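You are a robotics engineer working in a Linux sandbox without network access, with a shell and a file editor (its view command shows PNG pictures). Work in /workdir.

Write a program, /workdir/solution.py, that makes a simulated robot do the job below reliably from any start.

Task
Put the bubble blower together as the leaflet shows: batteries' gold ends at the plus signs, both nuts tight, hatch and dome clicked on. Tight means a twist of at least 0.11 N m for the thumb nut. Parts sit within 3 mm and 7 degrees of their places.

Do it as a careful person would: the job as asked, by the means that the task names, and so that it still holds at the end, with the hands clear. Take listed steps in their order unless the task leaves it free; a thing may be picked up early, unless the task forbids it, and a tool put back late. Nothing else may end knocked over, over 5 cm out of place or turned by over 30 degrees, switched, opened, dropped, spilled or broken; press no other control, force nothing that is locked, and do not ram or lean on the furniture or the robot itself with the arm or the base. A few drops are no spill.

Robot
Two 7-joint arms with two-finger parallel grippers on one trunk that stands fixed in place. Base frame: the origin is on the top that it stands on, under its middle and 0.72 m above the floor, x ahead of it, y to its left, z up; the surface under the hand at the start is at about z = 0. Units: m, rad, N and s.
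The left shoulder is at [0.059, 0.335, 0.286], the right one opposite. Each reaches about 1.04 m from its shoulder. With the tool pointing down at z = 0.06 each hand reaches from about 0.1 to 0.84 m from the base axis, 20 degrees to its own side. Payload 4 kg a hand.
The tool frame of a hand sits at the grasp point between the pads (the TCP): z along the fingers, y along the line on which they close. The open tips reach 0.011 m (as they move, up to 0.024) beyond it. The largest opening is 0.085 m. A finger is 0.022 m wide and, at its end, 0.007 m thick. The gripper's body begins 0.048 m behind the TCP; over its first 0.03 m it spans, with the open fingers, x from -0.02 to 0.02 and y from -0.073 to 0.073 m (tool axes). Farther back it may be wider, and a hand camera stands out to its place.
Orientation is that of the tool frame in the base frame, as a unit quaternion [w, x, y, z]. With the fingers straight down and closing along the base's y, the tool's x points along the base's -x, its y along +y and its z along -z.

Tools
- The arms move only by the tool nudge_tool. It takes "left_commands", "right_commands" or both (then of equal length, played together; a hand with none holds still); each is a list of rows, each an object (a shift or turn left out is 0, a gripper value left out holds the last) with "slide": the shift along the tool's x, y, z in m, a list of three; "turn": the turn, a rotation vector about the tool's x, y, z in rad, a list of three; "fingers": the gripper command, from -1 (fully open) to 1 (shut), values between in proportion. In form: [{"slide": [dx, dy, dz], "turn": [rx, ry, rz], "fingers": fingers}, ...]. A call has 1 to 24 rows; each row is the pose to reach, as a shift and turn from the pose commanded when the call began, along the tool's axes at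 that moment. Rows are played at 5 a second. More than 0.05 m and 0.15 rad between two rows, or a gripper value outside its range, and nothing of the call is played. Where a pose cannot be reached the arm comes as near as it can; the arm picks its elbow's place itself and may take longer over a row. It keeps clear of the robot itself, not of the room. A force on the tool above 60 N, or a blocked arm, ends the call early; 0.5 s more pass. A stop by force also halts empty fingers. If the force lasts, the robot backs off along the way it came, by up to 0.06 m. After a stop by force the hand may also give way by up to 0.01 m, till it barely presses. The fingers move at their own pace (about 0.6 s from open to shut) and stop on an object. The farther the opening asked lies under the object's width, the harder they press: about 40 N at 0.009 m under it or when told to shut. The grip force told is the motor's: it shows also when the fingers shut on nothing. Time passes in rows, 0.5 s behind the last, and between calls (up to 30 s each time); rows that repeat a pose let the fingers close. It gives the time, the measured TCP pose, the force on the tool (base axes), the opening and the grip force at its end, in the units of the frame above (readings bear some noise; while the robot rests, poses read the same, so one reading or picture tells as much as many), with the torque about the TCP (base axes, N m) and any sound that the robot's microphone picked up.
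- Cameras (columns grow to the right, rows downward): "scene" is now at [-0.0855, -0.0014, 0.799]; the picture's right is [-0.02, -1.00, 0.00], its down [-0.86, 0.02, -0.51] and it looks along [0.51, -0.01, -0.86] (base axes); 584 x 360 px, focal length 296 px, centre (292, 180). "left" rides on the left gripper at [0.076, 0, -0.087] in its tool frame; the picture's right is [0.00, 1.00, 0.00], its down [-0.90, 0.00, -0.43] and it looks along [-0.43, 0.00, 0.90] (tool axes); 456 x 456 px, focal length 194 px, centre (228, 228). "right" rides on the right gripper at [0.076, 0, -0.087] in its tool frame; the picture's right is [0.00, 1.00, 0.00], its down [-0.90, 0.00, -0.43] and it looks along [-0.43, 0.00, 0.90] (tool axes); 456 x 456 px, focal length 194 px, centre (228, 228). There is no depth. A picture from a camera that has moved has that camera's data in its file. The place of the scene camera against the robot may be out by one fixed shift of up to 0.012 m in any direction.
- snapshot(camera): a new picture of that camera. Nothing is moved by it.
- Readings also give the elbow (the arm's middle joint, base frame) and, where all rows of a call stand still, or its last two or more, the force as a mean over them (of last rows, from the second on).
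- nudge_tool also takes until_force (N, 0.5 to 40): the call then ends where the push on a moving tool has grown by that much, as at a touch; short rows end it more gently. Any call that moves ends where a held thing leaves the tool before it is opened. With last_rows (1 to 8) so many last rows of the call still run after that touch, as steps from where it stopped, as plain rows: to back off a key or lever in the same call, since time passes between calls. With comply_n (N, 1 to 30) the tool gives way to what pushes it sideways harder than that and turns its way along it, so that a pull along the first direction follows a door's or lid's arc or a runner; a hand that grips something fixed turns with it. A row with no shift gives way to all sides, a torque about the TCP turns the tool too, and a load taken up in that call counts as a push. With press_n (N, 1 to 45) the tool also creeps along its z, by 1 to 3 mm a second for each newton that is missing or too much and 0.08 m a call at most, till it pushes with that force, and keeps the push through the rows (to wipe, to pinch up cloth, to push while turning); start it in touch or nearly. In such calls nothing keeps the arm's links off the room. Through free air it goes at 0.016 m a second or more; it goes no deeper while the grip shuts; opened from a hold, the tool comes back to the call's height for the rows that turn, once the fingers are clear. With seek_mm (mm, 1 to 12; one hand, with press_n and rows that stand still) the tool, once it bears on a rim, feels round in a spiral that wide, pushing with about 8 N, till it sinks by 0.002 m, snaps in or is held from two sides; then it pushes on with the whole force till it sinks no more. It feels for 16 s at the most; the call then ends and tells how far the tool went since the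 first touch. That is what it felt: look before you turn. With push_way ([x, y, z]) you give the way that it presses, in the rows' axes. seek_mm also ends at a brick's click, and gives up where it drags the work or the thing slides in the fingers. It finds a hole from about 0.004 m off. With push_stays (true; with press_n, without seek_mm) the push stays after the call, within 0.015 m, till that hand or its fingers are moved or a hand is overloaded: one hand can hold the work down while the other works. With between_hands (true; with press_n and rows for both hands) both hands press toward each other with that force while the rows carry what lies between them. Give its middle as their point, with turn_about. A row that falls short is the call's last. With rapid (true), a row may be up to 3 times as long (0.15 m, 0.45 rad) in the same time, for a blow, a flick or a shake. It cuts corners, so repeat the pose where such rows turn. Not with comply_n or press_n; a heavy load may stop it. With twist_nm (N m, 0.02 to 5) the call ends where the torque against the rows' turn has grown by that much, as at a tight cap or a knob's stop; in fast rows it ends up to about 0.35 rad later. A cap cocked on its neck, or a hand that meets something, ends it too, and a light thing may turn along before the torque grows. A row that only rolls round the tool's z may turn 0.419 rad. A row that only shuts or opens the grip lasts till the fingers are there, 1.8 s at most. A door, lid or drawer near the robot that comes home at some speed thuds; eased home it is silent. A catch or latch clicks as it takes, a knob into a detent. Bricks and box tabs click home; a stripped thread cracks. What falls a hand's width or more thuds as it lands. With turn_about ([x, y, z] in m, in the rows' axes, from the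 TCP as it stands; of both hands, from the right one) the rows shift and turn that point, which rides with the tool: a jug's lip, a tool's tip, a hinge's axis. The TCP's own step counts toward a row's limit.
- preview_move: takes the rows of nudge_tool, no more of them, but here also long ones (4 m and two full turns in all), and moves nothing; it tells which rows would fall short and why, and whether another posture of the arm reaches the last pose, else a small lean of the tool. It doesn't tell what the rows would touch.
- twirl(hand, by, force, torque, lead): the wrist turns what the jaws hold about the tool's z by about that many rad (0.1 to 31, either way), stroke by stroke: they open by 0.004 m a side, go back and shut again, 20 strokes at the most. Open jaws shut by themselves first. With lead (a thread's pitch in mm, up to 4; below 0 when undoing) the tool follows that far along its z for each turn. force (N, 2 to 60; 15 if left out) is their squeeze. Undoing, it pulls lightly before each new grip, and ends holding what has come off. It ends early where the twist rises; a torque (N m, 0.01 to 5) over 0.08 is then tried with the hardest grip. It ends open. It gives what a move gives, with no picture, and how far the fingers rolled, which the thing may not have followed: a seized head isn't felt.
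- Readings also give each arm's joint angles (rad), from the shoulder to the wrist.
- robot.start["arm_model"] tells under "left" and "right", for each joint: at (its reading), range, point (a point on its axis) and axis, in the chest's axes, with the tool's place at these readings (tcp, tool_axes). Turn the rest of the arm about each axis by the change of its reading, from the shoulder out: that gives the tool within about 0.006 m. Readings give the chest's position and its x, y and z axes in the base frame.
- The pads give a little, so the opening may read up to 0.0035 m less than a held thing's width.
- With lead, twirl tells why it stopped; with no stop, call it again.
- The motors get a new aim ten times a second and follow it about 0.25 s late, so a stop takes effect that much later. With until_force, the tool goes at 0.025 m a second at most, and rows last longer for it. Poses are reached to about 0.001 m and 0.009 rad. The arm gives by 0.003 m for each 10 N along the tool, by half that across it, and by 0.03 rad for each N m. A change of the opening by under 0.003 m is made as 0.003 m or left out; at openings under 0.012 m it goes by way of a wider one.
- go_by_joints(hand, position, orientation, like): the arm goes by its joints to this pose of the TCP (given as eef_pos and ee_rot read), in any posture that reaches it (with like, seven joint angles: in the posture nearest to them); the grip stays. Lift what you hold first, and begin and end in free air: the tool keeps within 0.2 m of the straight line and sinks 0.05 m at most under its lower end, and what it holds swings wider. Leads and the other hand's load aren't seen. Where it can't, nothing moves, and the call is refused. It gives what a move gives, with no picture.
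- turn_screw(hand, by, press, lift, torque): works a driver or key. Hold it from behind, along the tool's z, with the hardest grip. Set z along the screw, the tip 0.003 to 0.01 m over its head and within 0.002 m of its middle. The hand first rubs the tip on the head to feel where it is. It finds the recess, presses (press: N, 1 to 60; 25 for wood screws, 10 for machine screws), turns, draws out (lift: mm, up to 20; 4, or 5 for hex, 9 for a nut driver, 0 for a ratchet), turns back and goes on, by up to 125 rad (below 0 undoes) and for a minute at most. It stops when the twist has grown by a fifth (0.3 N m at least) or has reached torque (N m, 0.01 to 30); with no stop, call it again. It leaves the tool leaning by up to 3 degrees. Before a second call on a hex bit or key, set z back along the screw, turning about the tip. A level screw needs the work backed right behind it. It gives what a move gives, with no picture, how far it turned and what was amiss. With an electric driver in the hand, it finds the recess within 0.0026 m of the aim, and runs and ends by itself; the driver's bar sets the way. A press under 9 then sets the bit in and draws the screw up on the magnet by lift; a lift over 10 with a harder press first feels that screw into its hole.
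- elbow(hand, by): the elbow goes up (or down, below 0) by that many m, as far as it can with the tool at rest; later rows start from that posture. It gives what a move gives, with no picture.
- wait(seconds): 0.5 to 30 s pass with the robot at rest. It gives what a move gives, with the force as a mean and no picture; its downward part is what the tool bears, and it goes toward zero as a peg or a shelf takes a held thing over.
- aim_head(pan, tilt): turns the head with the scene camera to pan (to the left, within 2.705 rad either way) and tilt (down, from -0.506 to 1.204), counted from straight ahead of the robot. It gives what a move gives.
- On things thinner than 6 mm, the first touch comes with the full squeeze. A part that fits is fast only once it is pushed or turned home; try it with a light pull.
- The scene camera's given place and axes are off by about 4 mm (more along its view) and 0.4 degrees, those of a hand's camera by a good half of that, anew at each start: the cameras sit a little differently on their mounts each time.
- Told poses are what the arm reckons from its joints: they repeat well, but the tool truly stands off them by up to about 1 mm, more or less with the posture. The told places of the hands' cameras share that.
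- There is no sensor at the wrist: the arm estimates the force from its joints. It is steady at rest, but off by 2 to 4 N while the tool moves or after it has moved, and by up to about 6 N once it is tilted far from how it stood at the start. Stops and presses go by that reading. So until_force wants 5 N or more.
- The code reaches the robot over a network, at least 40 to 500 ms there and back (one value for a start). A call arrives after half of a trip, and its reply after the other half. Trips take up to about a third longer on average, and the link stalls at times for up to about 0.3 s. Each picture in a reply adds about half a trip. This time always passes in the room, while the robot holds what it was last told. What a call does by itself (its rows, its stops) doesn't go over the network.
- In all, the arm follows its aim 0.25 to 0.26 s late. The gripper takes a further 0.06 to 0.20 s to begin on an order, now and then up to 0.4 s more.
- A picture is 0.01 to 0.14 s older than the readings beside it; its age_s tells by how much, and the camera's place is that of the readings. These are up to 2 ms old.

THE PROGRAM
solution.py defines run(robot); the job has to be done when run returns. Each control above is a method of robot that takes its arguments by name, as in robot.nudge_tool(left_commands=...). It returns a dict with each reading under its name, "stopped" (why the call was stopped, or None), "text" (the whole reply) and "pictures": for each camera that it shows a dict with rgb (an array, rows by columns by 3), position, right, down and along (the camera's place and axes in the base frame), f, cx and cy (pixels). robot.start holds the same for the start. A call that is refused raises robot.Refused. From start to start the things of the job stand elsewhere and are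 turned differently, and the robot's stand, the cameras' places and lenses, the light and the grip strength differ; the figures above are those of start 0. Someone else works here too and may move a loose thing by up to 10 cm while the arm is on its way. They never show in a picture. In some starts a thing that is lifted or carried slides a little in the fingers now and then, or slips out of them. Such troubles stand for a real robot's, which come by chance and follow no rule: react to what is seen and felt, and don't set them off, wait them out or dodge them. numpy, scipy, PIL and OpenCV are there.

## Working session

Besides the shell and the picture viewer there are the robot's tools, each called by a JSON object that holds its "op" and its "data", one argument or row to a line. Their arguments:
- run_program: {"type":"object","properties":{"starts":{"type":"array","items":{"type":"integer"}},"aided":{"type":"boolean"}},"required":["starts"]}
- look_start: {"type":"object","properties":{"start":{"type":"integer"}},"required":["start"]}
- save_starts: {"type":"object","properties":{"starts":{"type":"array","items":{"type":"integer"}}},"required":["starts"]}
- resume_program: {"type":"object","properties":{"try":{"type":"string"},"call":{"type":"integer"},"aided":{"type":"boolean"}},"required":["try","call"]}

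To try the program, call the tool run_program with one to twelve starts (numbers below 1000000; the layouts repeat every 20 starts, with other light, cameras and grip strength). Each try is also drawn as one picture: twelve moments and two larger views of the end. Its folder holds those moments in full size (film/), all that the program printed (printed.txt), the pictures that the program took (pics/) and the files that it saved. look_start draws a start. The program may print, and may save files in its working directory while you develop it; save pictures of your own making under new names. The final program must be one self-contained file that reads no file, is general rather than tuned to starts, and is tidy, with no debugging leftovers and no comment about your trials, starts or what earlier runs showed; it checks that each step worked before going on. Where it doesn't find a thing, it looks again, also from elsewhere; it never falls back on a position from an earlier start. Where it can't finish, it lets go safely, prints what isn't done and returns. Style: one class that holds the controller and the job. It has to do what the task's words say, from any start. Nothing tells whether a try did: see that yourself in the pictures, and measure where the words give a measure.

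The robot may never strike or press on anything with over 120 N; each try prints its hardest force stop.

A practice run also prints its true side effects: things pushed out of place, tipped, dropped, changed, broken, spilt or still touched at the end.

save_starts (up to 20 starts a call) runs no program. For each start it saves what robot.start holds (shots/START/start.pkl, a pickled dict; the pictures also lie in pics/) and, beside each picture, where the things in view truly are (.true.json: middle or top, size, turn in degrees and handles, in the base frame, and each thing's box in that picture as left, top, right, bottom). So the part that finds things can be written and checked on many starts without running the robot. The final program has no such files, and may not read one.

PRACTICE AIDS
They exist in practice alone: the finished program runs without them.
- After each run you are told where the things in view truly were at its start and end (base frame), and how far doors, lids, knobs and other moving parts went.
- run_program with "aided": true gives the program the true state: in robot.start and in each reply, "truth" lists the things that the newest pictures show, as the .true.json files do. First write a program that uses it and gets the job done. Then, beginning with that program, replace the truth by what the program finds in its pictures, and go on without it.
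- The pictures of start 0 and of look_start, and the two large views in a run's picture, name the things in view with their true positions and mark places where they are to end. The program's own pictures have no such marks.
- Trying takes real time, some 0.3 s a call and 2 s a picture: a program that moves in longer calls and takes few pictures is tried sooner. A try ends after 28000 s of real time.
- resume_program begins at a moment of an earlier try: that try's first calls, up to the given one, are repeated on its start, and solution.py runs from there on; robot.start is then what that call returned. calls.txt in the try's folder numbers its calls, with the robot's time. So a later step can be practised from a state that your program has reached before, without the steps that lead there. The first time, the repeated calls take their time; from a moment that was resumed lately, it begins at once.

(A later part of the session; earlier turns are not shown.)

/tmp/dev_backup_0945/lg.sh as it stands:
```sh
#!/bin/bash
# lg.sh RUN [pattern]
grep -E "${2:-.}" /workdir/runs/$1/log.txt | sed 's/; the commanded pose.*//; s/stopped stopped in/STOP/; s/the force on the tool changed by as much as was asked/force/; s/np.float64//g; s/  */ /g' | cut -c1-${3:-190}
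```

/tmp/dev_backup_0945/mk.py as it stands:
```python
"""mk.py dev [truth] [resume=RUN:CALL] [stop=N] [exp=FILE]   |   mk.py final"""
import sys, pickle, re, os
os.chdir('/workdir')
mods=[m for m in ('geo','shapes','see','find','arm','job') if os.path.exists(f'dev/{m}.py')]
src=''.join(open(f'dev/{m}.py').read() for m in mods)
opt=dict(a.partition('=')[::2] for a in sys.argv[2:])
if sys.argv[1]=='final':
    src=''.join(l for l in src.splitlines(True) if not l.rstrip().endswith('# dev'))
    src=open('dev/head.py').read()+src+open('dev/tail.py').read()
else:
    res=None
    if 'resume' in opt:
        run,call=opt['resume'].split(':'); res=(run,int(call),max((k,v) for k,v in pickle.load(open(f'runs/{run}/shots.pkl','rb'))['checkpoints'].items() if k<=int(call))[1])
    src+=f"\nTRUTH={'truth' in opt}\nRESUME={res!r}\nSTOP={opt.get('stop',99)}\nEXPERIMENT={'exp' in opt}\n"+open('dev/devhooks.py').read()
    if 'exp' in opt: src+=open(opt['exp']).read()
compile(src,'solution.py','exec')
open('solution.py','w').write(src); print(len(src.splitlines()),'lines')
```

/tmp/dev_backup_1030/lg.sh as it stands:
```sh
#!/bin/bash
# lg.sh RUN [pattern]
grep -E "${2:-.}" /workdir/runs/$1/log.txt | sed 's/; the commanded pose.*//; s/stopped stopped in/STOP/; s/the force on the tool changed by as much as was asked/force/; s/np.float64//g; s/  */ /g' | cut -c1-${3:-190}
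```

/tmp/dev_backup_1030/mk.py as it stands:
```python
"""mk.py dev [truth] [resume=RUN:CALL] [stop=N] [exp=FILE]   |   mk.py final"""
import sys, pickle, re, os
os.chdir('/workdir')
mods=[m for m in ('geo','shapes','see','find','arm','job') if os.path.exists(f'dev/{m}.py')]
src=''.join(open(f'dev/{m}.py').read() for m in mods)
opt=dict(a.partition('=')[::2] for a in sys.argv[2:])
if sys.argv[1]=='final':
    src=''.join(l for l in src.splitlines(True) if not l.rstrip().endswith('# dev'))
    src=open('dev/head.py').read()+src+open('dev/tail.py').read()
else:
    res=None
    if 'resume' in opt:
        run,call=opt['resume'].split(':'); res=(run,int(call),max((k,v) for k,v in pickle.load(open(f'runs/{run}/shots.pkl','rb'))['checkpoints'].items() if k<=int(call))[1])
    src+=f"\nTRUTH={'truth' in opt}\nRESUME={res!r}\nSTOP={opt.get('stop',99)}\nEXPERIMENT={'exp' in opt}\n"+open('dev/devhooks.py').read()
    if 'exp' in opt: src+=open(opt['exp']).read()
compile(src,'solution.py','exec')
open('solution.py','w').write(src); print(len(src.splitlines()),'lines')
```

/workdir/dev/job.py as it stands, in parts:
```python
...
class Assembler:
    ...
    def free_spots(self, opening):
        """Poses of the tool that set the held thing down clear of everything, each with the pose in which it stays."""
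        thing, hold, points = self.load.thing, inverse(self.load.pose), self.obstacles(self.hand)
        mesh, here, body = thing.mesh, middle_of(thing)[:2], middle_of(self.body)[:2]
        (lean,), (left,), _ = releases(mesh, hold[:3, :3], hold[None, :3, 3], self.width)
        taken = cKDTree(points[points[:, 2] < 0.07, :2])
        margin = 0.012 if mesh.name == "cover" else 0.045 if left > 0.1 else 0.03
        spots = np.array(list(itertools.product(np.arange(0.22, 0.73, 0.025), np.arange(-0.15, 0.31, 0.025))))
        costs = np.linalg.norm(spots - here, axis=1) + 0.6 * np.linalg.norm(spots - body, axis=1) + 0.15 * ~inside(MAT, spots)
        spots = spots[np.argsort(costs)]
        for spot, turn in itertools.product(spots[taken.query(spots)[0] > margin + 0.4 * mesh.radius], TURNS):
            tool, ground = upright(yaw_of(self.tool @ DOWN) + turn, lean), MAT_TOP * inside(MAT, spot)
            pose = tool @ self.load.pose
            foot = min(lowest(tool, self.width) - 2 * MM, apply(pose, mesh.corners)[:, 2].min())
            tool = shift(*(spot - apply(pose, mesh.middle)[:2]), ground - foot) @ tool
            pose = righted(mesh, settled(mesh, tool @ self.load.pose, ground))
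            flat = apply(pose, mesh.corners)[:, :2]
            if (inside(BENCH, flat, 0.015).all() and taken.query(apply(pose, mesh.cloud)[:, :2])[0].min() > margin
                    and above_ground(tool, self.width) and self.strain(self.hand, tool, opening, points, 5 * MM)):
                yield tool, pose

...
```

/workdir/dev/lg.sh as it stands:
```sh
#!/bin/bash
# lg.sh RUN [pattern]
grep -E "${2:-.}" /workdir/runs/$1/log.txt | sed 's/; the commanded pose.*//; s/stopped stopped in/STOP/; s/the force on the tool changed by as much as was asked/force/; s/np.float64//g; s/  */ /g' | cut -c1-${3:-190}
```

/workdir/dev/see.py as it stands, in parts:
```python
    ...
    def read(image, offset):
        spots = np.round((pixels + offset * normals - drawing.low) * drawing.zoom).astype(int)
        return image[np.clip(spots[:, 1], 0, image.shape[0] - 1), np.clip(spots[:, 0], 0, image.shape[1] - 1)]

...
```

{"op": "resume_program", "data": {
  "try": "036_start321",
  "call": 304,
  "aided": true
}}

```text
start 321: the program ran to its end; ended at 757 s after 229 calls; force stops 0; side effects: none; picture: runs/037_start321/film.png
truly, at the start (base frame, m): bubble blower body middle [0.512, 0.046, 0.029], turned -180.0 degrees; toy motor middle [0.314, -0.151, 0.014], turned 30.0 degrees; soap pump middle [0.196, 0.07, 0.02], turned -14.0 degrees; toy speaker middle [0.26, 0.02, 0.017], turned 80.0 degrees; soap tank middle [0.304, 0.016, 0.02], turned 92.0 degrees; toy trigger middle [0.114, 0.208, 0.013], turned -178.0 degrees; large gear middle [0.34, 0.197, 0.009], turned -169.0 degrees; small gear middle [0.172, 0.192, 0.009], turned -41.0 degrees; bubble blower cover middle [0.837, 0.1, 0.026], turned -147.0 degrees; fan wheel middle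 [0.25, 0.198, 0.009], turned 175.0 degrees; bubble nozzle middle [0.217, -0.126, 0.02], turned -170.0 degrees; battery middle [0.84, -0.086, 0.013], turned -180.0 degrees; toy switch middle [0.128, 0.058, 0.019], turned -89.0 degrees; battery middle [0.755, -0.086, 0.013], turned -180.0 degrees; thumb nut middle [0.321, -0.075, 0.014], turned 4.0 degrees; thumb nut middle [0.247, -0.183, 0.014], turned 177.0 degrees
truly, at the end (base frame, m): bubble blower body middle [0.515, 0.049, 0.029], turned 180.0 degrees; toy motor middle [0.563, -0.018, 0.024], turned -180.0 degrees; soap pump middle [0.455, 0.027, 0.024], turned 0.0 degrees; toy speaker middle [0.61, 0.021, 0.021], turned 49.0 degrees; soap tank middle [0.462, 0.069, 0.024], turned 0.0 degrees; toy trigger middle [0.555, 0.048, 0.023], turned 176.0 degrees; large gear middle [0.543, 0.003, 0.03], turned -178.0 degrees; small gear middle [0.518, 0.003, 0.03], turned 3.0 degrees; bubble blower cover middle [0.837, 0.1, 0.026], turned -147.0 degrees; fan wheel middle [0.488, 0.003, 0.03], turned 131.0 degrees; bubble nozzle middle [0.409, 0.004, 0.024], turned -180.0 degrees; toy switch middle [0.578, 0.022, 0.023], turned 179.0 degrees; thumb nut middle [0.321, -0.075, 0.014], turned 3.0 degrees; thumb nut middle [0.247, -0.183, 0.014], turned 177.0 degrees; battery hatch middle [0.153, -0.016, 0.016], turned -161.0 degrees; gold dome middle [0.559, -0.152, 0.014], turned 143.0 degrees
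halted sim 756 wall 496 cpu 108
```

{"op": "resume_program", "data": {
  "try": "036_start326",
  "call": 296,
  "aided": true
}}

```text
start 326: the program ran to its end; ended at 507 s after 48 calls; force stops 0; side effects: none; picture: runs/038_start326/film.png
truly, at the start (base frame, m): bubble blower body middle [0.512, 0.046, 0.029], turned 180.0 degrees; toy motor middle [0.603, -0.146, 0.014], turned 143.0 degrees; soap pump middle [0.358, 0.205, 0.014], turned -55.0 degrees; toy speaker middle [0.266, 0.121, 0.017], turned -3.0 degrees; soap tank middle [0.333, 0.136, 0.02], turned 48.0 degrees; toy trigger middle [0.127, 0.039, 0.019], turned -170.0 degrees; large gear middle [0.21, 0.108, 0.015], turned -5.0 degrees; small gear middle [0.189, 0.186, 0.009], turned -16.0 degrees; bubble blower cover middle [0.81, 0.081, 0.026], turned 159.0 degrees; fan wheel middle [0.33, 0.038, 0.015], turned 180.0 degrees; bubble nozzle middle [0.261, -0.145, 0.02], turned 114.0 degrees; battery middle [0.84, -0.086, 0.013], turned 180.0 degrees; battery middle [0.755, -0.086, 0.013], turned 180.0 degrees; thumb nut middle [0.378, -0.167, 0.014], turned 82.0 degrees; thumb nut middle [0.26, -0.095, 0.014], turned 180.0 degrees; battery hatch middle [0.165, -0.042, 0.016], turned -90.0 degrees
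truly, at the end (base frame, m): bubble blower body middle [0.512, 0.046, 0.029], turned -180.0 degrees; toy motor middle [0.561, -0.021, 0.024], turned -180.0 degrees; soap pump middle [0.452, 0.024, 0.024], turned 0.0 degrees; toy speaker middle [0.607, 0.019, 0.021], turned 114.0 degrees; soap tank middle [0.459, 0.066, 0.024], turned 1.0 degrees; toy trigger middle [0.55, 0.045, 0.023], turned -179.0 degrees; large gear middle [0.21, 0.108, 0.015], turned -5.0 degrees; small gear middle [0.515, 0.0, 0.03], turned -135.0 degrees; bubble blower cover middle [0.81, 0.081, 0.026], turned 159.0 degrees; fan wheel middle [0.485, 0.0, 0.03], turned 159.0 degrees; bubble nozzle middle [0.407, 0.001, 0.024], turned -180.0 degrees; battery middle [0.84, -0.086, 0.013], turned 180.0 degrees; toy switch middle [0.575, 0.019, 0.023], turned -179.0 degrees; battery middle [0.755, -0.086, 0.013], turned 180.0 degrees; thumb nut middle [0.378, -0.167, 0.014], turned 82.0 degrees; thumb nut middle [0.26, -0.095, 0.014], turned 180.0 degrees
halted sim 507 wall 101 cpu 18
```

{"op": "resume_program", "data": {
  "try": "036_start329",
  "call": 157,
  "aided": true
}}

```text
start 329: the program ran to its end; ended at 353 s after 69 calls; force stops 0; side effects: none; picture: runs/039_start329/film.png
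truly, at the start (base frame, m): bubble blower body middle [0.512, 0.046, 0.029], turned -180.0 degrees; toy motor middle [0.408, -0.1, 0.014], turned 25.0 degrees; soap pump middle [0.339, -0.003, 0.02], turned -113.0 degrees; toy speaker middle [0.221, 0.164, 0.012], turned 175.0 degrees; soap tank middle [0.296, 0.198, 0.014], turned -163.0 degrees; toy trigger middle [0.127, 0.039, 0.019], turned -170.0 degrees; large gear middle [0.273, 0.059, 0.015], turned -108.0 degrees; small gear middle [0.339, 0.058, 0.015], turned 94.0 degrees; bubble blower cover middle [0.861, 0.111, 0.026], turned 163.0 degrees; fan wheel middle [0.38, 0.198, 0.009], turned -151.0 degrees; bubble nozzle middle [0.24, -0.058, 0.02], turned -23.0 degrees; battery middle [0.84, -0.086, 0.013], turned -180.0 degrees; toy switch middle [0.105, 0.122, 0.019], turned 99.0 degrees; battery middle [0.755, -0.086, 0.013], turned -180.0 degrees; thumb nut middle [0.297, -0.127, 0.014], turned 38.0 degrees; thumb nut middle [0.169, -0.148, 0.014], turned -10.0 degrees
truly, at the end (base frame, m): bubble blower body middle [0.512, 0.046, 0.029], turned -180.0 degrees; toy motor middle [0.408, -0.1, 0.014], turned 25.0 degrees; soap pump middle [0.339, -0.003, 0.02], turned -113.0 degrees; toy speaker middle [0.607, 0.019, 0.021], turned 100.0 degrees; soap tank middle [0.296, 0.198, 0.014], turned -163.0 degrees; toy trigger middle [0.127, 0.039, 0.019], turned -170.0 degrees; large gear middle [0.273, 0.059, 0.015], turned -108.0 degrees; small gear middle [0.339, 0.058, 0.015], turned 94.0 degrees; bubble blower cover middle [0.861, 0.111, 0.026], turned 162.0 degrees; fan wheel middle [0.38, 0.198, 0.009], turned -151.0 degrees; bubble nozzle middle [0.24, -0.058, 0.02], turned -23.0 degrees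; toy switch middle [0.575, 0.019, 0.023], turned 1.0 degrees; battery middle [0.755, -0.086, 0.013], turned -180.0 degrees; thumb nut middle [0.297, -0.127, 0.014], turned 38.0 degrees; thumb nut middle [0.169, -0.148, 0.014], turned -10.0 degrees; battery hatch middle [0.114, -0.074, 0.016], turned -25.0 degrees
halted sim 353 wall 131 cpu 20
```

{"op": "resume_program", "data": {
  "try": "036_start323",
  "call": 53,
  "aided": true
}}

```text
start 323: the program ran to its end; ended at 229 s after 78 calls; force stops 0; side effects: none; picture: runs/040_start323/film.png
truly, at the start (base frame, m): bubble blower body middle [0.547, 0.102, 0.029], turned 97.0 degrees; toy motor middle [0.497, -0.084, 0.014], turned 100.0 degrees; soap pump middle [0.2, 0.187, 0.014], turned 166.0 degrees; toy speaker middle [0.278, 0.143, 0.017], turned -49.0 degrees; soap tank middle [0.175, 0.062, 0.02], turned -63.0 degrees; toy trigger middle [0.09, 0.044, 0.019], turned 34.0 degrees; large gear middle [0.411, 0.094, 0.015], turned -103.0 degrees; small gear middle [0.303, 0.046, 0.015], turned 152.0 degrees; bubble blower cover middle [0.849, 0.134, 0.026], turned 138.0 degrees; fan wheel middle [0.244, 0.04, 0.015], turned 26.0 degrees; bubble nozzle middle [0.246, -0.032, 0.02], turned -170.0 degrees; battery middle [0.84, -0.086, 0.013], turned 180.0 degrees; toy switch middle [0.121, 0.214, 0.013], turned 24.0 degrees; battery middle [0.755, -0.086, 0.013], turned 180.0 degrees; thumb nut middle [0.374, -0.104, 0.014], turned 126.0 degrees; thumb nut middle [0.223, -0.094, 0.014], turned -110.0 degrees
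truly, at the end (base frame, m): bubble blower body middle [0.547, 0.102, 0.029], turned 97.0 degrees; toy motor middle [0.497, -0.084, 0.014], turned 100.0 degrees; soap pump middle [0.2, 0.187, 0.014], turned 166.0 degrees; toy speaker middle [0.278, 0.143, 0.017], turned -49.0 degrees; soap tank middle [0.175, 0.062, 0.02], turned -63.0 degrees; toy trigger middle [0.09, 0.044, 0.019], turned 34.0 degrees; large gear middle [0.411, 0.094, 0.015], turned -103.0 degrees; bubble blower cover middle [0.849, 0.134, 0.026], turned 138.0 degrees; fan wheel middle [0.244, 0.04, 0.015], turned 26.0 degrees; bubble nozzle middle [0.246, -0.032, 0.02], turned -170.0 degrees; battery middle [0.84, -0.086, 0.013], turned 180.0 degrees; toy switch middle [0.528, 0.036, 0.023], turned -85.0 degrees; battery middle [0.755, -0.086, 0.013], turned 180.0 degrees; thumb nut middle [0.374, -0.104, 0.014], turned 126.0 degrees; thumb nut middle [0.223, -0.094, 0.014], turned -110.0 degrees; battery hatch middle [0.124, -0.064, 0.016], turned 49.0 degrees
halted sim 229 wall 171 cpu 13
```

{"op": "resume_program", "data": {
  "try": "036_start320",
  "call": 154,
  "aided": true
}}

```text
start 320: the program ran to its end; ended at 316 s after 53 calls; force stops 0; side effects: none; picture: runs/041_start320/film.png
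truly, at the start (base frame, m): bubble blower body middle [0.576, 0.087, 0.029], turned 63.0 degrees; toy motor middle [0.478, -0.115, 0.014], turned 110.0 degrees; soap pump middle [0.201, 0.012, 0.02], turned -148.0 degrees; toy speaker middle [0.231, 0.184, 0.011], turned 149.0 degrees; soap tank middle [0.348, 0.182, 0.014], turned -130.0 degrees; toy trigger middle [0.135, 0.048, 0.019], turned -38.0 degrees; large gear middle [0.403, 0.073, 0.015], turned 32.0 degrees; bubble blower cover middle [0.866, 0.098, 0.026], turned 153.0 degrees; fan wheel middle [0.26, 0.014, 0.015], turned 17.0 degrees; bubble nozzle middle [0.09, -0.099, 0.02], turned -24.0 degrees; battery middle [0.84, -0.086, 0.013], turned -180.0 degrees; toy switch middle [0.081, 0.09, 0.019], turned 157.0 degrees; battery middle [0.755, -0.086, 0.013], turned -180.0 degrees; thumb nut middle [0.403, -0.123, 0.014], turned -29.0 degrees; thumb nut middle [0.287, -0.119, 0.014], turned -48.0 degrees; battery hatch middle [0.172, -0.063, 0.016], turned -32.0 degrees
truly, at the end (base frame, m): bubble blower body middle [0.576, 0.087, 0.029], turned 63.0 degrees; toy motor middle [0.495, 0.075, 0.024], turned 63.0 degrees; soap pump middle [0.201, 0.012, 0.02], turned -149.0 degrees; toy speaker middle [0.509, 0.016, 0.021], turned 108.0 degrees; soap tank middle [0.617, 0.126, 0.024], turned -117.0 degrees; toy trigger middle [0.135, 0.048, 0.019], turned -38.0 degrees; large gear middle [0.403, 0.073, 0.015], turned 32.0 degrees; bubble blower cover middle [0.866, 0.098, 0.026], turned 153.0 degrees; fan wheel middle [0.26, 0.014, 0.015], turned 17.0 degrees; bubble nozzle middle [0.584, 0.202, 0.024], turned 64.0 degrees; thumb nut middle [0.403, -0.123, 0.014], turned -29.0 degrees; thumb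 nut middle [0.287, -0.119, 0.014], turned -48.0 degrees; battery hatch middle [0.172, -0.063, 0.016], turned -32.0 degrees; gold dome middle [0.59, -0.161, 0.014], turned -145.0 degrees; work board middle [0.52, -0.03, 0.004], turned -180.0 degrees; bubble blower leaflet middle [0.52, -0.305, 0.133], turned 180.0 degrees
halted sim 315 wall 100 cpu 7
```

```bash
cd /workdir; for r in 037_start321 038_start326 039_start329 040_start323 041_start320; do echo "--- $r"; dev/lg.sh $r "==|width|SLIP|stopped|found|placed|verified|SHIFT|route|spot" 170; done
```

```text
--- 037_start321
[415|313] found large gear #3/4 [531.4 20.7 25. ] yaw -40.2 tilt 44.4 0.6 150 [(94, 161), (76, 54)] None err [ 0.1 -1.2 -1.1] true tilt 136 yaw 102.0
[415|313] == large gear ('right', 17.0, 'PINCH to 90', 0.014, '[517.9 42.8 46.8] yaw -60.0 tilt 25.0')
[438|320] width 0.0183 0.025546442729628756 24.9 in hand [-0.7 -0.3 2.8] yaw 0.7 tilt 0.1
[448|331] found large gear #10/4 [533.1 19.7 25.7] yaw -29.5 tilt 46.4 0.7 158 [(105, 46), (62, 158)] None err [ 0.6 -1. -0.2] true tilt 134 yaw 81.0
[448|331] == large gear ('right', 18.1, 'PINCH to 90', 0.014, '[532.3 29.9 53.2] yaw -165.0 tilt 0.0')
[473|338] width 0.0081 0.013767896318785895 24.9 in hand [-0.4 -0.4 6.6] yaw 2.0 tilt 0.8
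[508|370] found hatch #26/2 [153.1 -17.4 6. ] yaw 19.6 tilt 0.0 0.76 750 [(710, 180), (709, 180)] None None
[508|370] found large gear #23/2 [524.3 20. 25. ] yaw 84.5 tilt 46.5 0.66 127 [(66, 90), (53, 90)] None err [ 0.3 -0.9 -0.9] true tilt 134 yaw 78.0
[508|370] == large gear ('right', 19.0, 'PINCH to 90', 0.007, '[514.3 38.5 53.1] yaw -60.0 tilt 25.0')
[533|377] width 0.0183 0.018919024301926136 24.7 in hand [0.3 0.4 0.5] yaw 1.5 tilt 1.2
[533|377] spot [ 501. -113.1 58. ] yaw -60.5 tilt 21.0 -> [ 497. -108.3 23. ] yaw 133.9 tilt 90.0
[550|391] found large gear #34/4 [ 497.8 -109.3 23. ] yaw 104.4 tilt 90.0 0.67 157 [(79, 90), (20, 90)] None err [ 0.7 -1.1 0. ] true tilt 90 yaw 14.0
[550|391] found small gear #33/3 [518.3 -9.9 22.5] yaw 96.6 tilt 64.7 0.68 122 [(62, 141), (45, 72)] None err [ 0.2 -1.6 -0.2] true tilt 115 yaw 97.0
[550|391] == small gear ('right', 17.0, 'PINCH to 0', 0.014, '[521. -22.4 53.2] yaw 105.0 tilt 0.0')
[575|399] width 0.0 0.00986871116694197 20.5 in hand [1.6 1.8 4.3] yaw 0.6 tilt 0.4
[587|411] found small gear #41/4 [519.6 -9.1 22.7] yaw 93.4 tilt 64.7 0.72 112 [(38, 115), (35, 116)] None err [ 0.1 -1.8 0.1] true tilt 115 yaw 94.0
[587|411] == small gear ('right', 16.7, 'PINCH to 0', 0.014, '[520.2 -21.8 53.5] yaw 90.0 tilt 0.0')
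[606|418] width 0.0105 0.01035191895143378 25.0 in hand [0.4 0.2 0.1] yaw 1.6 tilt 0.9
[606|418] spot [406.3 -76.5 41.9] yaw 120.4 tilt 60.0 -> [ 420. -100. 6.1] yaw 120.7 tilt 0.0
[626|433] found small gear #48/4 [413.8 -89.6 6.1] yaw 77.1 tilt 0.0 0.69 100 [(44, 116), (41, 116)] None err [ 0.8 -0.6 -0.4] true tilt 0 yaw -58.0
[626|433] == small gear ('right', 3.0, 'direct', 0.014, '[413.8 -89.6 38. ] yaw 107.1 tilt 0.0')
[635|440] width 0.0115 0.012 25.0 in hand [0.3 0.1 0.4] yaw -0.3 tilt 0.1
[645|448] placed small gear False [([-4.0, 47.0, 41.0], -179, 1)]
[647|451] verified small gear 8 [([-4.0, 46.0, 24.0], -176, 0)]
[647|451] == large gear ('right', 9.5, 'PINCH to 0', 0.014, '[490.5 -82.3 39.5] yaw -75.5 tilt 30.0')
[656|458] width 0.0115 0.012 25.2 in hand [-1.5 0.2 2.1] yaw 1.6 tilt 0.9
[656|458] spot [ 480.6 -116.7 38. ] yaw 148.7 tilt 57.0 -> [ 495. -125. 6.1] yaw -31.4 tilt 0.0
[678|473] found large gear #62/4 [ 493.8 -124.4 6.1] yaw -105.2 tilt 0.0 0.73 195 [(57, 134), (6, 180)] None err [-0.2 -1.4 -0.4] true tilt 0 yaw 165.0
[678|473] == large gear ('right', 4.3, 'PINCH to 0', 0.014, '[ 493.8 -124.4 38. ] yaw 89.8 tilt 0.0')
[688|480] width 0.0112 0.012 24.9 in hand [-0.6 0.2 0.4] yaw 3.4 tilt 0.1
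[688|480] spot [ 495.2 -125.6 38.4] yaw 89.4 tilt 0.0 -> [ 495. -125. 6.1] yaw -109.0 tilt 0.0
[707|494] found large gear #69/4 [ 495.1 -124.8 6.1] yaw -109.4 tilt 0.0 0.71 195 [(42, 134), (36, 134)] None err [ 0.1 -0.8 -0.4] true tilt 0 yaw 160.0
[707|494] == large gear ('right', 4.3, 'PINCH to 0', 0.014, '[ 495.1 -124.8 38. ] yaw 85.6 tilt 0.0')
[716|501] width 0.0112 0.012 25.0 in hand [-0.2 0.1 0.5] yaw 3.0 tilt 0.2
[716|501] spot [ 495.2 -125.2 38.6] yaw 85.0 tilt 0.0 -> [ 495. -125. 6.1] yaw -113.0 tilt 0.0
[734|515] found large gear #76/4 [ 495.1 -125.5 6.1] yaw -143.5 tilt 0.0 0.73 203 [(34, 133), (22, 135)] None err [ 0.1 -1.5 -0.4] true tilt 0 yaw 156.0
[734|515] == large gear ('right', 3.4, 'direct', 0.014, '[ 495.1 -125.5 38. ] yaw -173.5 tilt 0.0')
[744|522] width 0.0115 0.012 24.8 in hand [0.1 0.1 0.8] yaw -0.5 tilt 0.1
[755|530] placed large gear False [([-29.0, 46.0, 42.0], 1, 1)]
[756|533] verified large gear 9 [([-29.0, 46.0, 24.0], 2, 0)]
--- 038_start326
[446|305] found small gear #3/4 [475.5 27.6 22.4] yaw -108.5 tilt 61.1 0.71 99 [(53, 96), (37, 87)] None err [ 0.1 -1. -0.7] true tilt 120 yaw 15.0
[446|305] == small gear ('right', 22.2, 'PINCH to 0', 0.004, '[479.4 37.6 53. ] yaw -105.0 tilt 25.0')
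[466|312] width 0.0107 0.010725230387395965 29.8 in hand [ 0.1 -0.8 1.1] yaw 0.2 tilt 1.2
[466|312] spot [336.5 55.6 32.8] yaw 164.6 tilt 51.0 -> [370. 50. 6.1] yaw -177.8 tilt 0.0
[486|326] found small gear #10/4 [358.6 52.3 6.1] yaw -13.8 tilt 0.0 0.74 114 [(45, 116), (35, 116)] None err [ 0.6 -0.7 -0.4] true tilt 0 yaw -149.0
[486|326] == small gear ('right', 2.6, 'direct', 0.014, '[358.6 52.3 38. ] yaw 166.2 tilt 0.0')
[495|333] width 0.012 0.012 29.3 in hand [-0.3 -0.5 0.9] yaw -0.2 tilt 0.5
[505|341] placed small gear False [([-5.0, 46.0, 41.0], 44, 1)]
[507|344] verified small gear 8 [([-4.0, 46.0, 24.0], 45, 0)]
--- 039_start329
[257|166] found speaker #3/4 [587.1 51.4 21.4] yaw -126.7 tilt 89.5 0.53 86 [(77, 90), (77, 90)] None err [ 0.2 2.1 -0.6] true tilt 90 yaw 136.0
[257|166] == speaker ('right', 15.9, 'PINCH to 90', 0.014, '[593.9 53.2 45. ] yaw -90.0 tilt 0.0')
[274|173] width 0.0304 0.031131626631843115 41.6 in hand [-1. -1. 1.5] yaw 1.8 tilt 0.6
[274|173] spot [695.3 -5. 43.1] yaw -91.6 tilt 0.0 -> [687.5 -7.3 17.9] yaw -141.3 tilt 90.0
[291|183] no route []
[292|185] found speaker #9/3 [689.4 -8.3 17.9] yaw 56.9 tilt 90.0 0.69 106 [(87, 90), (87, 90)] None err [ 1.9 1.8 -0.1] true tilt 90 yaw 141.0
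[292|185] == speaker ('right', 11.1, 'PINCH to 0', 0.014, '[694. 0.8 40. ] yaw -128.8 tilt 5.6')
[302|192] width 0.0236 0.024 42.3 in hand [0.1 0.1 1.6] yaw -0.4 tilt 1.7
[302|192] spot [ 628.5 -136.8 31.7] yaw 141.1 tilt 60.0 -> [ 645. -150. 6.] yaw -38.4 tilt 0.0
[329|208] found speaker #16/4 [ 639.2 -143.4 6. ] yaw 120.5 tilt 0.0 0.7 83 [(21, 180), (21, 180)] None err [ 1.2 0.6 -0.6] true tilt 0 yaw 40.0
[329|208] == speaker ('right', 2.8, 'direct', 0.014, '[ 639.2 -143.4 43.7] yaw 150.5 tilt 0.0')
[338|215] width 0.0236 0.024 41.9 in hand [ 0. -0.2 0.5] yaw 0.0 tilt 0.3
[350|223] placed speaker False [([-95.0, 28.0, 25.0], -80, 0)]
[353|226] verified speaker 1 [([-96.0, 27.0, 15.0], -80, 0)]
--- 040_start323
[108|62] found switch #3/4 [531.2 79.7 21. ] yaw 139.6 tilt 89.1 0.76 133 [(120, 91), (99, 91)] None err [ 1.2 0.7 -0.1] true tilt 90 yaw 5.0
[108|62] == switch ('right', 45.0, 'PINCH to 90', 0.004, '[518.7 91.1 40.7] yaw -175.5 tilt 15.0')
[120|69] width 0.0252 0.024100000000000003 20.8 in hand [-0.2 0.6 -0.3] yaw -0.8 tilt 1.3
[120|69] spot [689.5 74.4 34.4] yaw 4.4 tilt 30.0 -> [694. 87. 12.] yaw -85.4 tilt 90.0
[140|78] no route []
[144|82] found switch #9/3 [694.4 86.4 12. ] yaw -85.6 tilt 90.0 0.79 155 [(144, 90), (144, 90)] None err [ 1.3 0.4 -0. ] true tilt 90 yaw -86.0
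[144|82] == switch ('right', 8.7, 'PINCH to 0', 0.014, '[696.2 62.8 34.8] yaw 94.4 tilt 30.0')
[155|89] width 0.02 0.02 21.1 in hand [-1.6 0.1 1. ] yaw -0.2 tilt 0.9
[155|89] spot [649.9 109.7 32.7] yaw 154.5 tilt 57.0 -> [670. 100. 6.] yaw -25.5 tilt 0.0
[172|98] no route []
[177|102] found switch #15/3 [670.1 100.4 6. ] yaw -24.3 tilt 0.0 0.76 111 [(95, 180), (94, 180)] None err [ 1.1 0.4 -0.9] true tilt 0 yaw -25.0
[177|102] == switch ('left', 7.0, 'direct', 0.014, '[670.1 100.4 42.5] yaw 65.7 tilt 0.0')
[215|120] width 0.0118 0.012 21.0 in hand [ 1. -0.4 0.6] yaw -0.8 tilt 0.3
[226|128] placed switch False [([-64.2, 26.9, 28.0], 179, 1)]
[229|131] verified switch 0 [([-64.2, 26.9, 17.0], 178, 0)]
--- 041_start320
[235|154] == tank ('left', 9.2, 'PINCH to 0', 0.014, '[578.1 122.1 48.6] yaw 164.5 tilt 30.0')
[252|166] found tank #4/4 [555.6 128.4 26.3] yaw -105.5 tilt 89.8 0.75 238 [(211, 90), (197, 91)] None err [ 0.3 0.9 -0.7] true tilt 90 yaw -105.0
[252|166] == tank ('left', 10.1, 'PINCH to 0', 0.014, '[571.1 124. 47.1] yaw 164.8 tilt 15.0')
[263|173] width 0.032 0.032 36.0 in hand [0.3 0.2 0.6] yaw -1.0 tilt 0.7
[263|173] spot [690.4 69.4 31.9] yaw 104.4 tilt 60.0 -> [695. 50. 6.] yaw 14.1 tilt 0.0
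[291|189] found tank #11/4 [694.6 53.5 6. ] yaw -166.2 tilt 0.0 0.75 295 [(235, 1), (217, 179)] None err [ 0.6 0.5 -0.8] true tilt 0 yaw -166.0
[291|189] == tank ('left', 2.5, 'direct', 0.014, '[694.6 53.5 42.9] yaw 13.8 tilt 0.0')
[302|196] width 0.034 0.034 35.8 in hand [0. 0.1 1.3] yaw -0.3 tilt 0.1
[313|204] placed tank False [([52.8, -19.7, 31.0], -180, 1)]
[315|207] verified tank 4 [([52.4, -18.8, 18.0], -180, 0)]
```

```bash
cd /workdir; python - <<'E'
def sub(f,a,b):
    s=open(f).read(); assert s.count(a)==1,(f,a,s.count(a)); open(f,'w').write(s.replace(a,b))
sub('dev/job.py',"""        costs = np.linalg.norm(spots - here, axis=1) + 0.6""","""        spots = spots[np.linalg.norm(spots - here, axis=1) > 0.02]
        costs = np.linalg.norm(spots - here, axis=1) + 0.6""")
E
python dev/mk.py dev quick resume=036_start321:304,036_start326:296,036_start329:157,036_start325:891,036_start327:514,036_start323:53,036_start320:154 more=1
```

```text
2210 lines
```

{"op": "resume_program", "data": {
  "try": "036_start325",
  "call": 891,
  "aided": true
}}

```text
start 325: the program ran to its end; ended at 1655 s after 266 calls; force stops 0; side effects: none; picture: runs/042_start325/film.png
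truly, at the start (base frame, m): bubble blower body middle [0.512, 0.046, 0.029], turned -180.0 degrees; toy motor middle [0.488, -0.083, 0.014], turned 39.0 degrees; soap pump middle [0.192, 0.114, 0.02], turned 16.0 degrees; toy speaker middle [0.261, 0.108, 0.017], turned -122.0 degrees; soap tank middle [0.289, 0.034, 0.02], turned -47.0 degrees; toy trigger middle [0.127, 0.039, 0.019], turned -170.0 degrees; large gear middle [0.391, 0.203, 0.009], turned -64.0 degrees; small gear middle [0.35, 0.024, 0.015], turned -60.0 degrees; bubble blower cover middle [0.778, 0.074, 0.026], turned -68.0 degrees; fan wheel middle [0.279, 0.187, 0.009], turned -146.0 degrees; bubble nozzle middle [0.104, -0.1, 0.02], turned 153.0 degrees; battery middle [0.84, -0.086, 0.013], turned -180.0 degrees; toy switch middle [0.136, 0.28, 0.013], turned -55.0 degrees; battery middle [0.755, -0.086, 0.013], turned -180.0 degrees; thumb nut middle [0.393, -0.142, 0.014], turned -64.0 degrees; thumb nut middle [0.232, -0.157, 0.014], turned -87.0 degrees
truly, at the end (base frame, m): bubble blower body middle [0.51, 0.046, 0.029], turned -179.0 degrees; soap pump middle [0.45, 0.022, 0.024], turned 2.0 degrees; toy trigger middle [0.55, 0.045, 0.023], turned 175.0 degrees; bubble blower cover middle [0.52, 0.046, 0.042], turned -178.0 degrees; bubble nozzle middle [0.405, -0.002, 0.024], turned -179.0 degrees; battery middle [0.603, 0.094, 0.025], turned 92.0 degrees; thumb nut middle [0.612, -0.016, 0.06], turned -156.0 degrees; thumb nut middle [0.44, -0.017, 0.056], turned -59.0 degrees; battery hatch middle [0.328, 0.044, 0.016], turned 150.0 degrees; gold dome middle [0.531, 0.009, 0.064], turned -69.0 degrees; bubble blower leaflet middle [0.52, -0.305, 0.133], turned 180.0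 degrees
Not done: the hatch does not go into its place; hatch (step 17)
end sim 1655 wall 562 cpu 71
```

{"op": "resume_program", "data": {
  "try": "036_start327",
  "call": 514,
  "aided": true
}}

```text
start 327: the program ran to its end; ended at 1019 s after 164 calls; force stops 0; side effects: none; picture: runs/043_start327/film.png
truly, at the start (base frame, m): bubble blower body middle [0.512, 0.046, 0.029], turned 180.0 degrees; toy motor middle [0.346, -0.072, 0.014], turned -95.0 degrees; soap pump middle [0.265, 0.157, 0.016], turned -112.0 degrees; toy speaker middle [0.343, 0.093, 0.017], turned 58.0 degrees; soap tank middle [0.27, 0.051, 0.02], turned -114.0 degrees; toy trigger middle [0.126, 0.054, 0.019], turned -170.0 degrees; large gear middle [0.341, 0.15, 0.013], turned 143.0 degrees; small gear middle [0.23, 0.107, 0.015], turned -97.0 degrees; bubble blower cover middle [0.812, 0.068, 0.026], turned 103.0 degrees; fan wheel middle [0.33, 0.038, 0.015], turned 180.0 degrees; bubble nozzle middle [0.258, -0.046, 0.02], turned 90.0 degrees; battery middle [0.84, -0.086, 0.013], turned 180.0 degrees; toy switch middle [0.119, 0.162, 0.006], turned -42.0 degrees; battery middle [0.755, -0.086, 0.013], turned 180.0 degrees; thumb nut middle [0.297, -0.149, 0.014], turned -54.0 degrees; thumb nut middle [0.23, -0.108, 0.014], turned 64.0 degrees
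truly, at the end (base frame, m): bubble blower body middle [0.509, 0.052, 0.029], turned -180.0 degrees; toy motor middle [0.558, -0.014, 0.024], turned -180.0 degrees; soap pump middle [0.449, 0.029, 0.024], turned -180.0 degrees; toy speaker middle [0.604, 0.024, 0.021], turned -29.0 degrees; soap tank middle [0.456, 0.071, 0.024], turned 0.0 degrees; toy trigger middle [0.547, 0.051, 0.023], turned 180.0 degrees; large gear middle [0.341, 0.151, 0.013], turned 142.0 degrees; small gear middle [0.513, 0.005, 0.03], turned 45.0 degrees; bubble blower cover middle [0.812, 0.068, 0.026], turned 103.0 degrees; fan wheel middle [0.482, 0.005, 0.03], turned 115.0 degrees; bubble nozzle middle [0.403, 0.006, 0.024], turned -178.0 degrees; toy switch middle [0.572, 0.025, 0.023], turned 0.0 degrees; battery middle [0.755, -0.086, 0.013], turned 180.0 degrees; thumb nut middle [0.297, -0.149, 0.014], turned -54.0 degrees; thumb nut middle [0.23, -0.108, 0.014], turned 64.0 degrees; battery hatch middle [0.165, -0.042, 0.016], turned -90.0 degrees
halted sim 1019 wall 366 cpu 43
```

```bash
cd /workdir; for r in 042_start325 043_start327; do echo "--- $r"; dev/lg.sh $r "==|width|SLIP|stopped|found|placed|verified|SHIFT|route|spot" 170 | head -70; done
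```

```text
--- 042_start325
[1270|900] found hatch #3/4 [510.1 84.8 25.5] yaw 12.0 tilt 0.0 0.8 731 [(610, 2), (610, 2)] None None
[1270|900] == hatch ('left', 15.3, 'PINCH to 90', 0.014, '[505.7 116.9 35.4] yaw 90.0 tilt 25.0')
[1285|907] width 0.0496 0.051383022130967376 23.7 in hand [ 0.1 -1.5 3.4] yaw 2.4 tilt 2.1
[1285|907] spot [340.9 65.9 77.5] yaw 90.1 tilt 45.0 -> [345.4 65.3 38. ] yaw 2.4 tilt 90.0
[1305|921] found hatch #10/4 [345.8 98.9 25.5] yaw -175.4 tilt 0.0 0.77 679 [(589, 1), (585, 0)] None None
[1305|921] == hatch ('left', 39.4, 'PINCH to 90', 0.014, '[346.4 91.5 31.2] yaw 94.6 tilt 45.0')
[1317|928] width 0.048 0.048 23.6 in hand [-0.9 0.3 -0.8] yaw -1.4 tilt 2.1
[1317|928] spot [350.8 87.9 45.9] yaw 64.4 tilt 45.0 -> [348.8 84. 38. ] yaw 156.8 tilt 90.0
[1341|944] found hatch #17/4 [332.8 42.7 25.5] yaw 156.6 tilt 0.0 0.78 629 [(560, 1), (552, 0)] None None
[1341|944] == hatch ('left', 39.5, 'PINCH to 90', 0.014, '[335.8 49.5 31.2] yaw 66.6 tilt 45.0')
[1352|951] width 0.048 0.048 23.8 in hand [-0.7 -0.1 2. ] yaw -0.2 tilt 1.1
[1352|951] spot [312.8 9.4 46.8] yaw 66.2 tilt 45.0 -> [316. 16.1 38. ] yaw 155.9 tilt 90.0
[1359|954] STOP row 3 (left hand): force
[1370|965] found hatch #24/4 [334. 57.1 25.5] yaw -23.7 tilt 0.0 0.78 644 [(555, 1), (555, 1)] None None
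[1370|965] == hatch ('left', 39.6, 'PINCH to 90', 0.014, '[331. 50.2 31.2] yaw 66.3 tilt 45.0')
[1382|972] width 0.048 0.048 23.9 in hand [-0.7 0.1 -0. ] yaw -1.2 tilt 1.1
[1382|972] spot [325.8 88.6 46.4] yaw 66.7 tilt 45.0 -> [323.7 84. 38. ] yaw -22.3 tilt 90.0
[1400|986] found hatch #31/4 [307.4 42.3 25.5] yaw -21.8 tilt 0.0 0.76 628 [(559, 1), (559, 1)] None None
[1400|986] == hatch ('left', 39.5, 'PINCH to 90', 0.014, '[310.2 49.2 31.2] yaw 68.2 tilt 45.0')
[1411|993] width 0.048 0.048 24.0 in hand [-0.6 -0.4 1.9] yaw -0.2 tilt 1.2
[1411|993] spot [338.3 59.3 46.7] yaw 68.5 tilt 45.0 -> [341.4 65.9 38. ] yaw -21.7 tilt 90.0
[1432|1008] found hatch #38/4 [359.3 104.4 25.5] yaw 154.9 tilt 0.0 0.78 650 [(560, 1), (560, 1)] None None
[1432|1008] == hatch ('left', 39.5, 'PINCH to 90', 0.014, '[362.5 111.1 31.2] yaw 64.9 tilt 45.0')
[1445|1015] width 0.048 0.048 23.2 in hand [-1.2 -0.1 1.2] yaw -0.3 tilt 1.3
[1445|1015] spot [337.6 59.8 45.9] yaw 64.7 tilt 45.0 -> [340.8 66.2 38. ] yaw 154.5 tilt 90.0
[1466|1031] found hatch #45/4 [360.5 105. 25.5] yaw -25.9 tilt 0.0 0.78 635 [(550, 1), (550, 1)] None None
[1466|1031] == hatch ('left', 39.6, 'PINCH to 90', 0.014, '[363.8 111.7 31.2] yaw 64.1 tilt 45.0')
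[1479|1038] width 0.048 0.048 23.9 in hand [-0.8 -0.3 1. ] yaw -0.1 tilt 1.5
[1479|1038] spot [337.4 60.4 46.1] yaw 63.8 tilt 45.0 -> [340.7 66.3 38. ] yaw -26.5 tilt 90.0
[1500|1054] found hatch #52/4 [360.8 103.2 25.5] yaw -29.1 tilt 0.0 0.78 644 [(557, 1), (557, 1)] None None
[1500|1054] == hatch ('left', 39.2, 'PINCH to 90', 0.014, '[357.2 96.7 31.2] yaw 60.9 tilt 45.0')
[1512|1061] width 0.048 0.048 24.2 in hand [-0.1 0.4 -1. ] yaw -1.4 tilt 1.0
[1512|1061] spot [352.1 87.7 45.2] yaw 61.0 tilt 45.0 -> [349.5 83.6 38. ] yaw -27.6 tilt 90.0
[1533|1077] found hatch #59/4 [330. 43.6 25.5] yaw 152.9 tilt 0.0 0.77 641 [(559, 1), (559, 0)] None None
[1533|1077] == hatch ('left', 39.4, 'PINCH to 90', 0.014, '[333.4 50.2 31.2] yaw 62.9 tilt 45.0')
[1544|1084] width 0.048 0.048 24.4 in hand [-1.4 -0.2 0.8] yaw -0.5 tilt 2.0
[1544|1084] spot [312.1 10.2 45.8] yaw 63.2 tilt 45.0 -> [315.6 16.3 38. ] yaw 153.0 tilt 90.0
[1564|1099] found hatch #66/4 [337.1 53.1 25.5] yaw -30.6 tilt 0.0 0.78 640 [(555, 1), (554, 1)] None None
[1564|1099] == hatch ('left', 39.2, 'PINCH to 90', 0.014, '[333.3 46.7 31.2] yaw 59.4 tilt 45.0')
[1577|1106] width 0.048 0.048 23.8 in hand [ 0.3 0. -0.1] yaw -0.6 tilt 1.6
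[1577|1106] spot [352.9 88.2 45.9] yaw 59.9 tilt 45.0 -> [349.9 83.4 38. ] yaw -30.4 tilt 90.0
[1596|1121] found hatch #73/4 [329.1 44. 25.5] yaw 149.7 tilt 0.0 0.77 639 [(563, 1), (561, 1)] None None
[1596|1121] == hatch ('left', 39.3, 'PINCH to 90', 0.014, '[332.8 50.4 31.2] yaw 59.7 tilt 45.0')
[1608|1128] width 0.048 0.048 22.8 in hand [-0.8 -0.3 0.9] yaw -0.0 tilt 1.2
[1608|1128] spot [311.4 10.9 45.8] yaw 60.0 tilt 45.0 -> [315.1 16.6 38. ] yaw 149.8 tilt 90.0
[1628|1143] found hatch #80/4 [338.6 52.5 25.5] yaw 147.7 tilt 0.0 0.79 646 [(553, 1), (553, 1)] None None
[1628|1143] == hatch ('left', 39.2, 'PINCH to 90', 0.014, '[334.6 46.2 31.2] yaw 57.7 tilt 45.0')
[1640|1150] width 0.048 0.048 24.0 in hand [-0. 0.1 -0.8] yaw -1.1 tilt 1.1
[1640|1150] spot [352.7 87.6 45.2] yaw 57.8 tilt 45.0 -> [350. 83.4 38. ] yaw 149.1 tilt 90.0
--- 043_start327
[791|523] found small gear #3/4 [514.4 -13.8 22.9] yaw -16.2 tilt 60.7 0.76 134 [(47, 116), (44, 115)] None err [-0.3 -1. -0.3] true tilt 120 yaw -95.0
[791|523] == small gear ('right', 17.6, 'PINCH to 0', 0.007, '[524.5 -17.4 53.4] yaw 165.0 tilt 25.0')
[808|529] STOP row 1 (right hand): the held thing left the tool
[808|530] width 0.0 0.0108847811854982 24.0 in hand [-0.4 -0.2 0.9] yaw -5.3 tilt 2.0
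[820|541] found small gear #10/4 [505.2 -12.5 22.4] yaw 160.8 tilt 64.7 0.79 114 [(42, 116), (35, 116)] None err [-0.5 -1.1 -0.2] true tilt 115 yaw -132.0
[820|541] == small gear ('right', 17.7, 'PINCH to 0', 0.004, '[514.5 -25.1 48.7] yaw 120.0 tilt 25.0')
[838|548] width 0.0061 0.01715303940288886 28.8 in hand [ 0.2 -0.1 1.1] yaw 1.7 tilt 0.3
[848|559] found small gear #17/4 [512.8 -11.1 22.8] yaw -164.9 tilt 61.1 0.73 113 [(39, 115), (37, 116)] None err [-0.3 -1.6 -0.3] true tilt 120 yaw -104.0
[848|559] == small gear ('right', 26.3, 'PINCH to 115', 0.004, '[517.9 -7.7 51.8] yaw 120.0 tilt 0.0')
[866|566] width 0.0072 0.009115941746161007 29.7 in hand [-0.9 -0.3 1.8] yaw 2.7 tilt 0.3
[866|566] spot [ 525.7 -112.8 47.2] yaw 120.0 tilt 21.0 -> [ 514.6 -105.5 18.7] yaw -179.8 tilt 64.6
[883|580] found small gear #24/4 [ 520.6 -102.6 18.7] yaw -146.9 tilt 64.6 0.74 126 [(50, 115), (43, 115)] None err [-1. -1.4 0.1] true tilt 115 yaw -147.0
[883|580] == small gear ('right', 13.6, 'PINCH to 0', 0.014, '[534.3 -93.6 35.1] yaw -146.9 tilt 30.0')
[893|587] width 0.0224 0.0235 30.1 in hand [-1.7 1.3 2.2] yaw 7.4 tilt 3.5
[893|587] spot [ 501.2 -115.2 30.1] yaw 153.1 tilt 60.0 -> [ 520. -125. 6.1] yaw 154.3 tilt 0.0
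[919|603] found small gear #31/4 [ 514.5 -121.9 6.1] yaw -78.3 tilt 0.0 0.77 118 [(48, 115), (46, 115)] None err [-0.5 -1.9 -0.4] true tilt 0 yaw -34.0
[919|603] == small gear ('right', 2.6, 'direct', 0.014, '[ 514.5 -121.9 38. ] yaw 131.7 tilt 0.0')
[928|610] width 0.0115 0.012 29.7 in hand [-0.6 -0.3 0.4] yaw -0.0 tilt 0.6
[939|619] STOP row 5 (right hand): force
[946|625] STOP row 5 (right hand): force
[954|632] spot [445.9 -75.7 38.7] yaw 162.3 tilt 0.0 -> [445. -75. 6.1] yaw -44.9 tilt 0.0
[972|646] found small gear #45/4 [444.6 -75.9 6.1] yaw -42.5 tilt 0.0 0.77 130 [(48, 116), (37, 115)] None err [-0.4 -1.9 -0.4] true tilt 0 yaw 2.0
[972|646] == small gear ('right', 2.7, 'direct', 0.014, '[444.6 -75.9 38. ] yaw 137.5 tilt 0.0')
[1001|663] width 0.012 0.012 29.7 in hand [ 0.4 -0.2 -0.1] yaw 0.7 tilt 0.3
[1017|675] placed small gear False [([-4.0, 47.0, 37.0], -134, 1)]
[1019|678] verified small gear 8 [([-5.0, 47.0, 24.0], -135, 0)]
```

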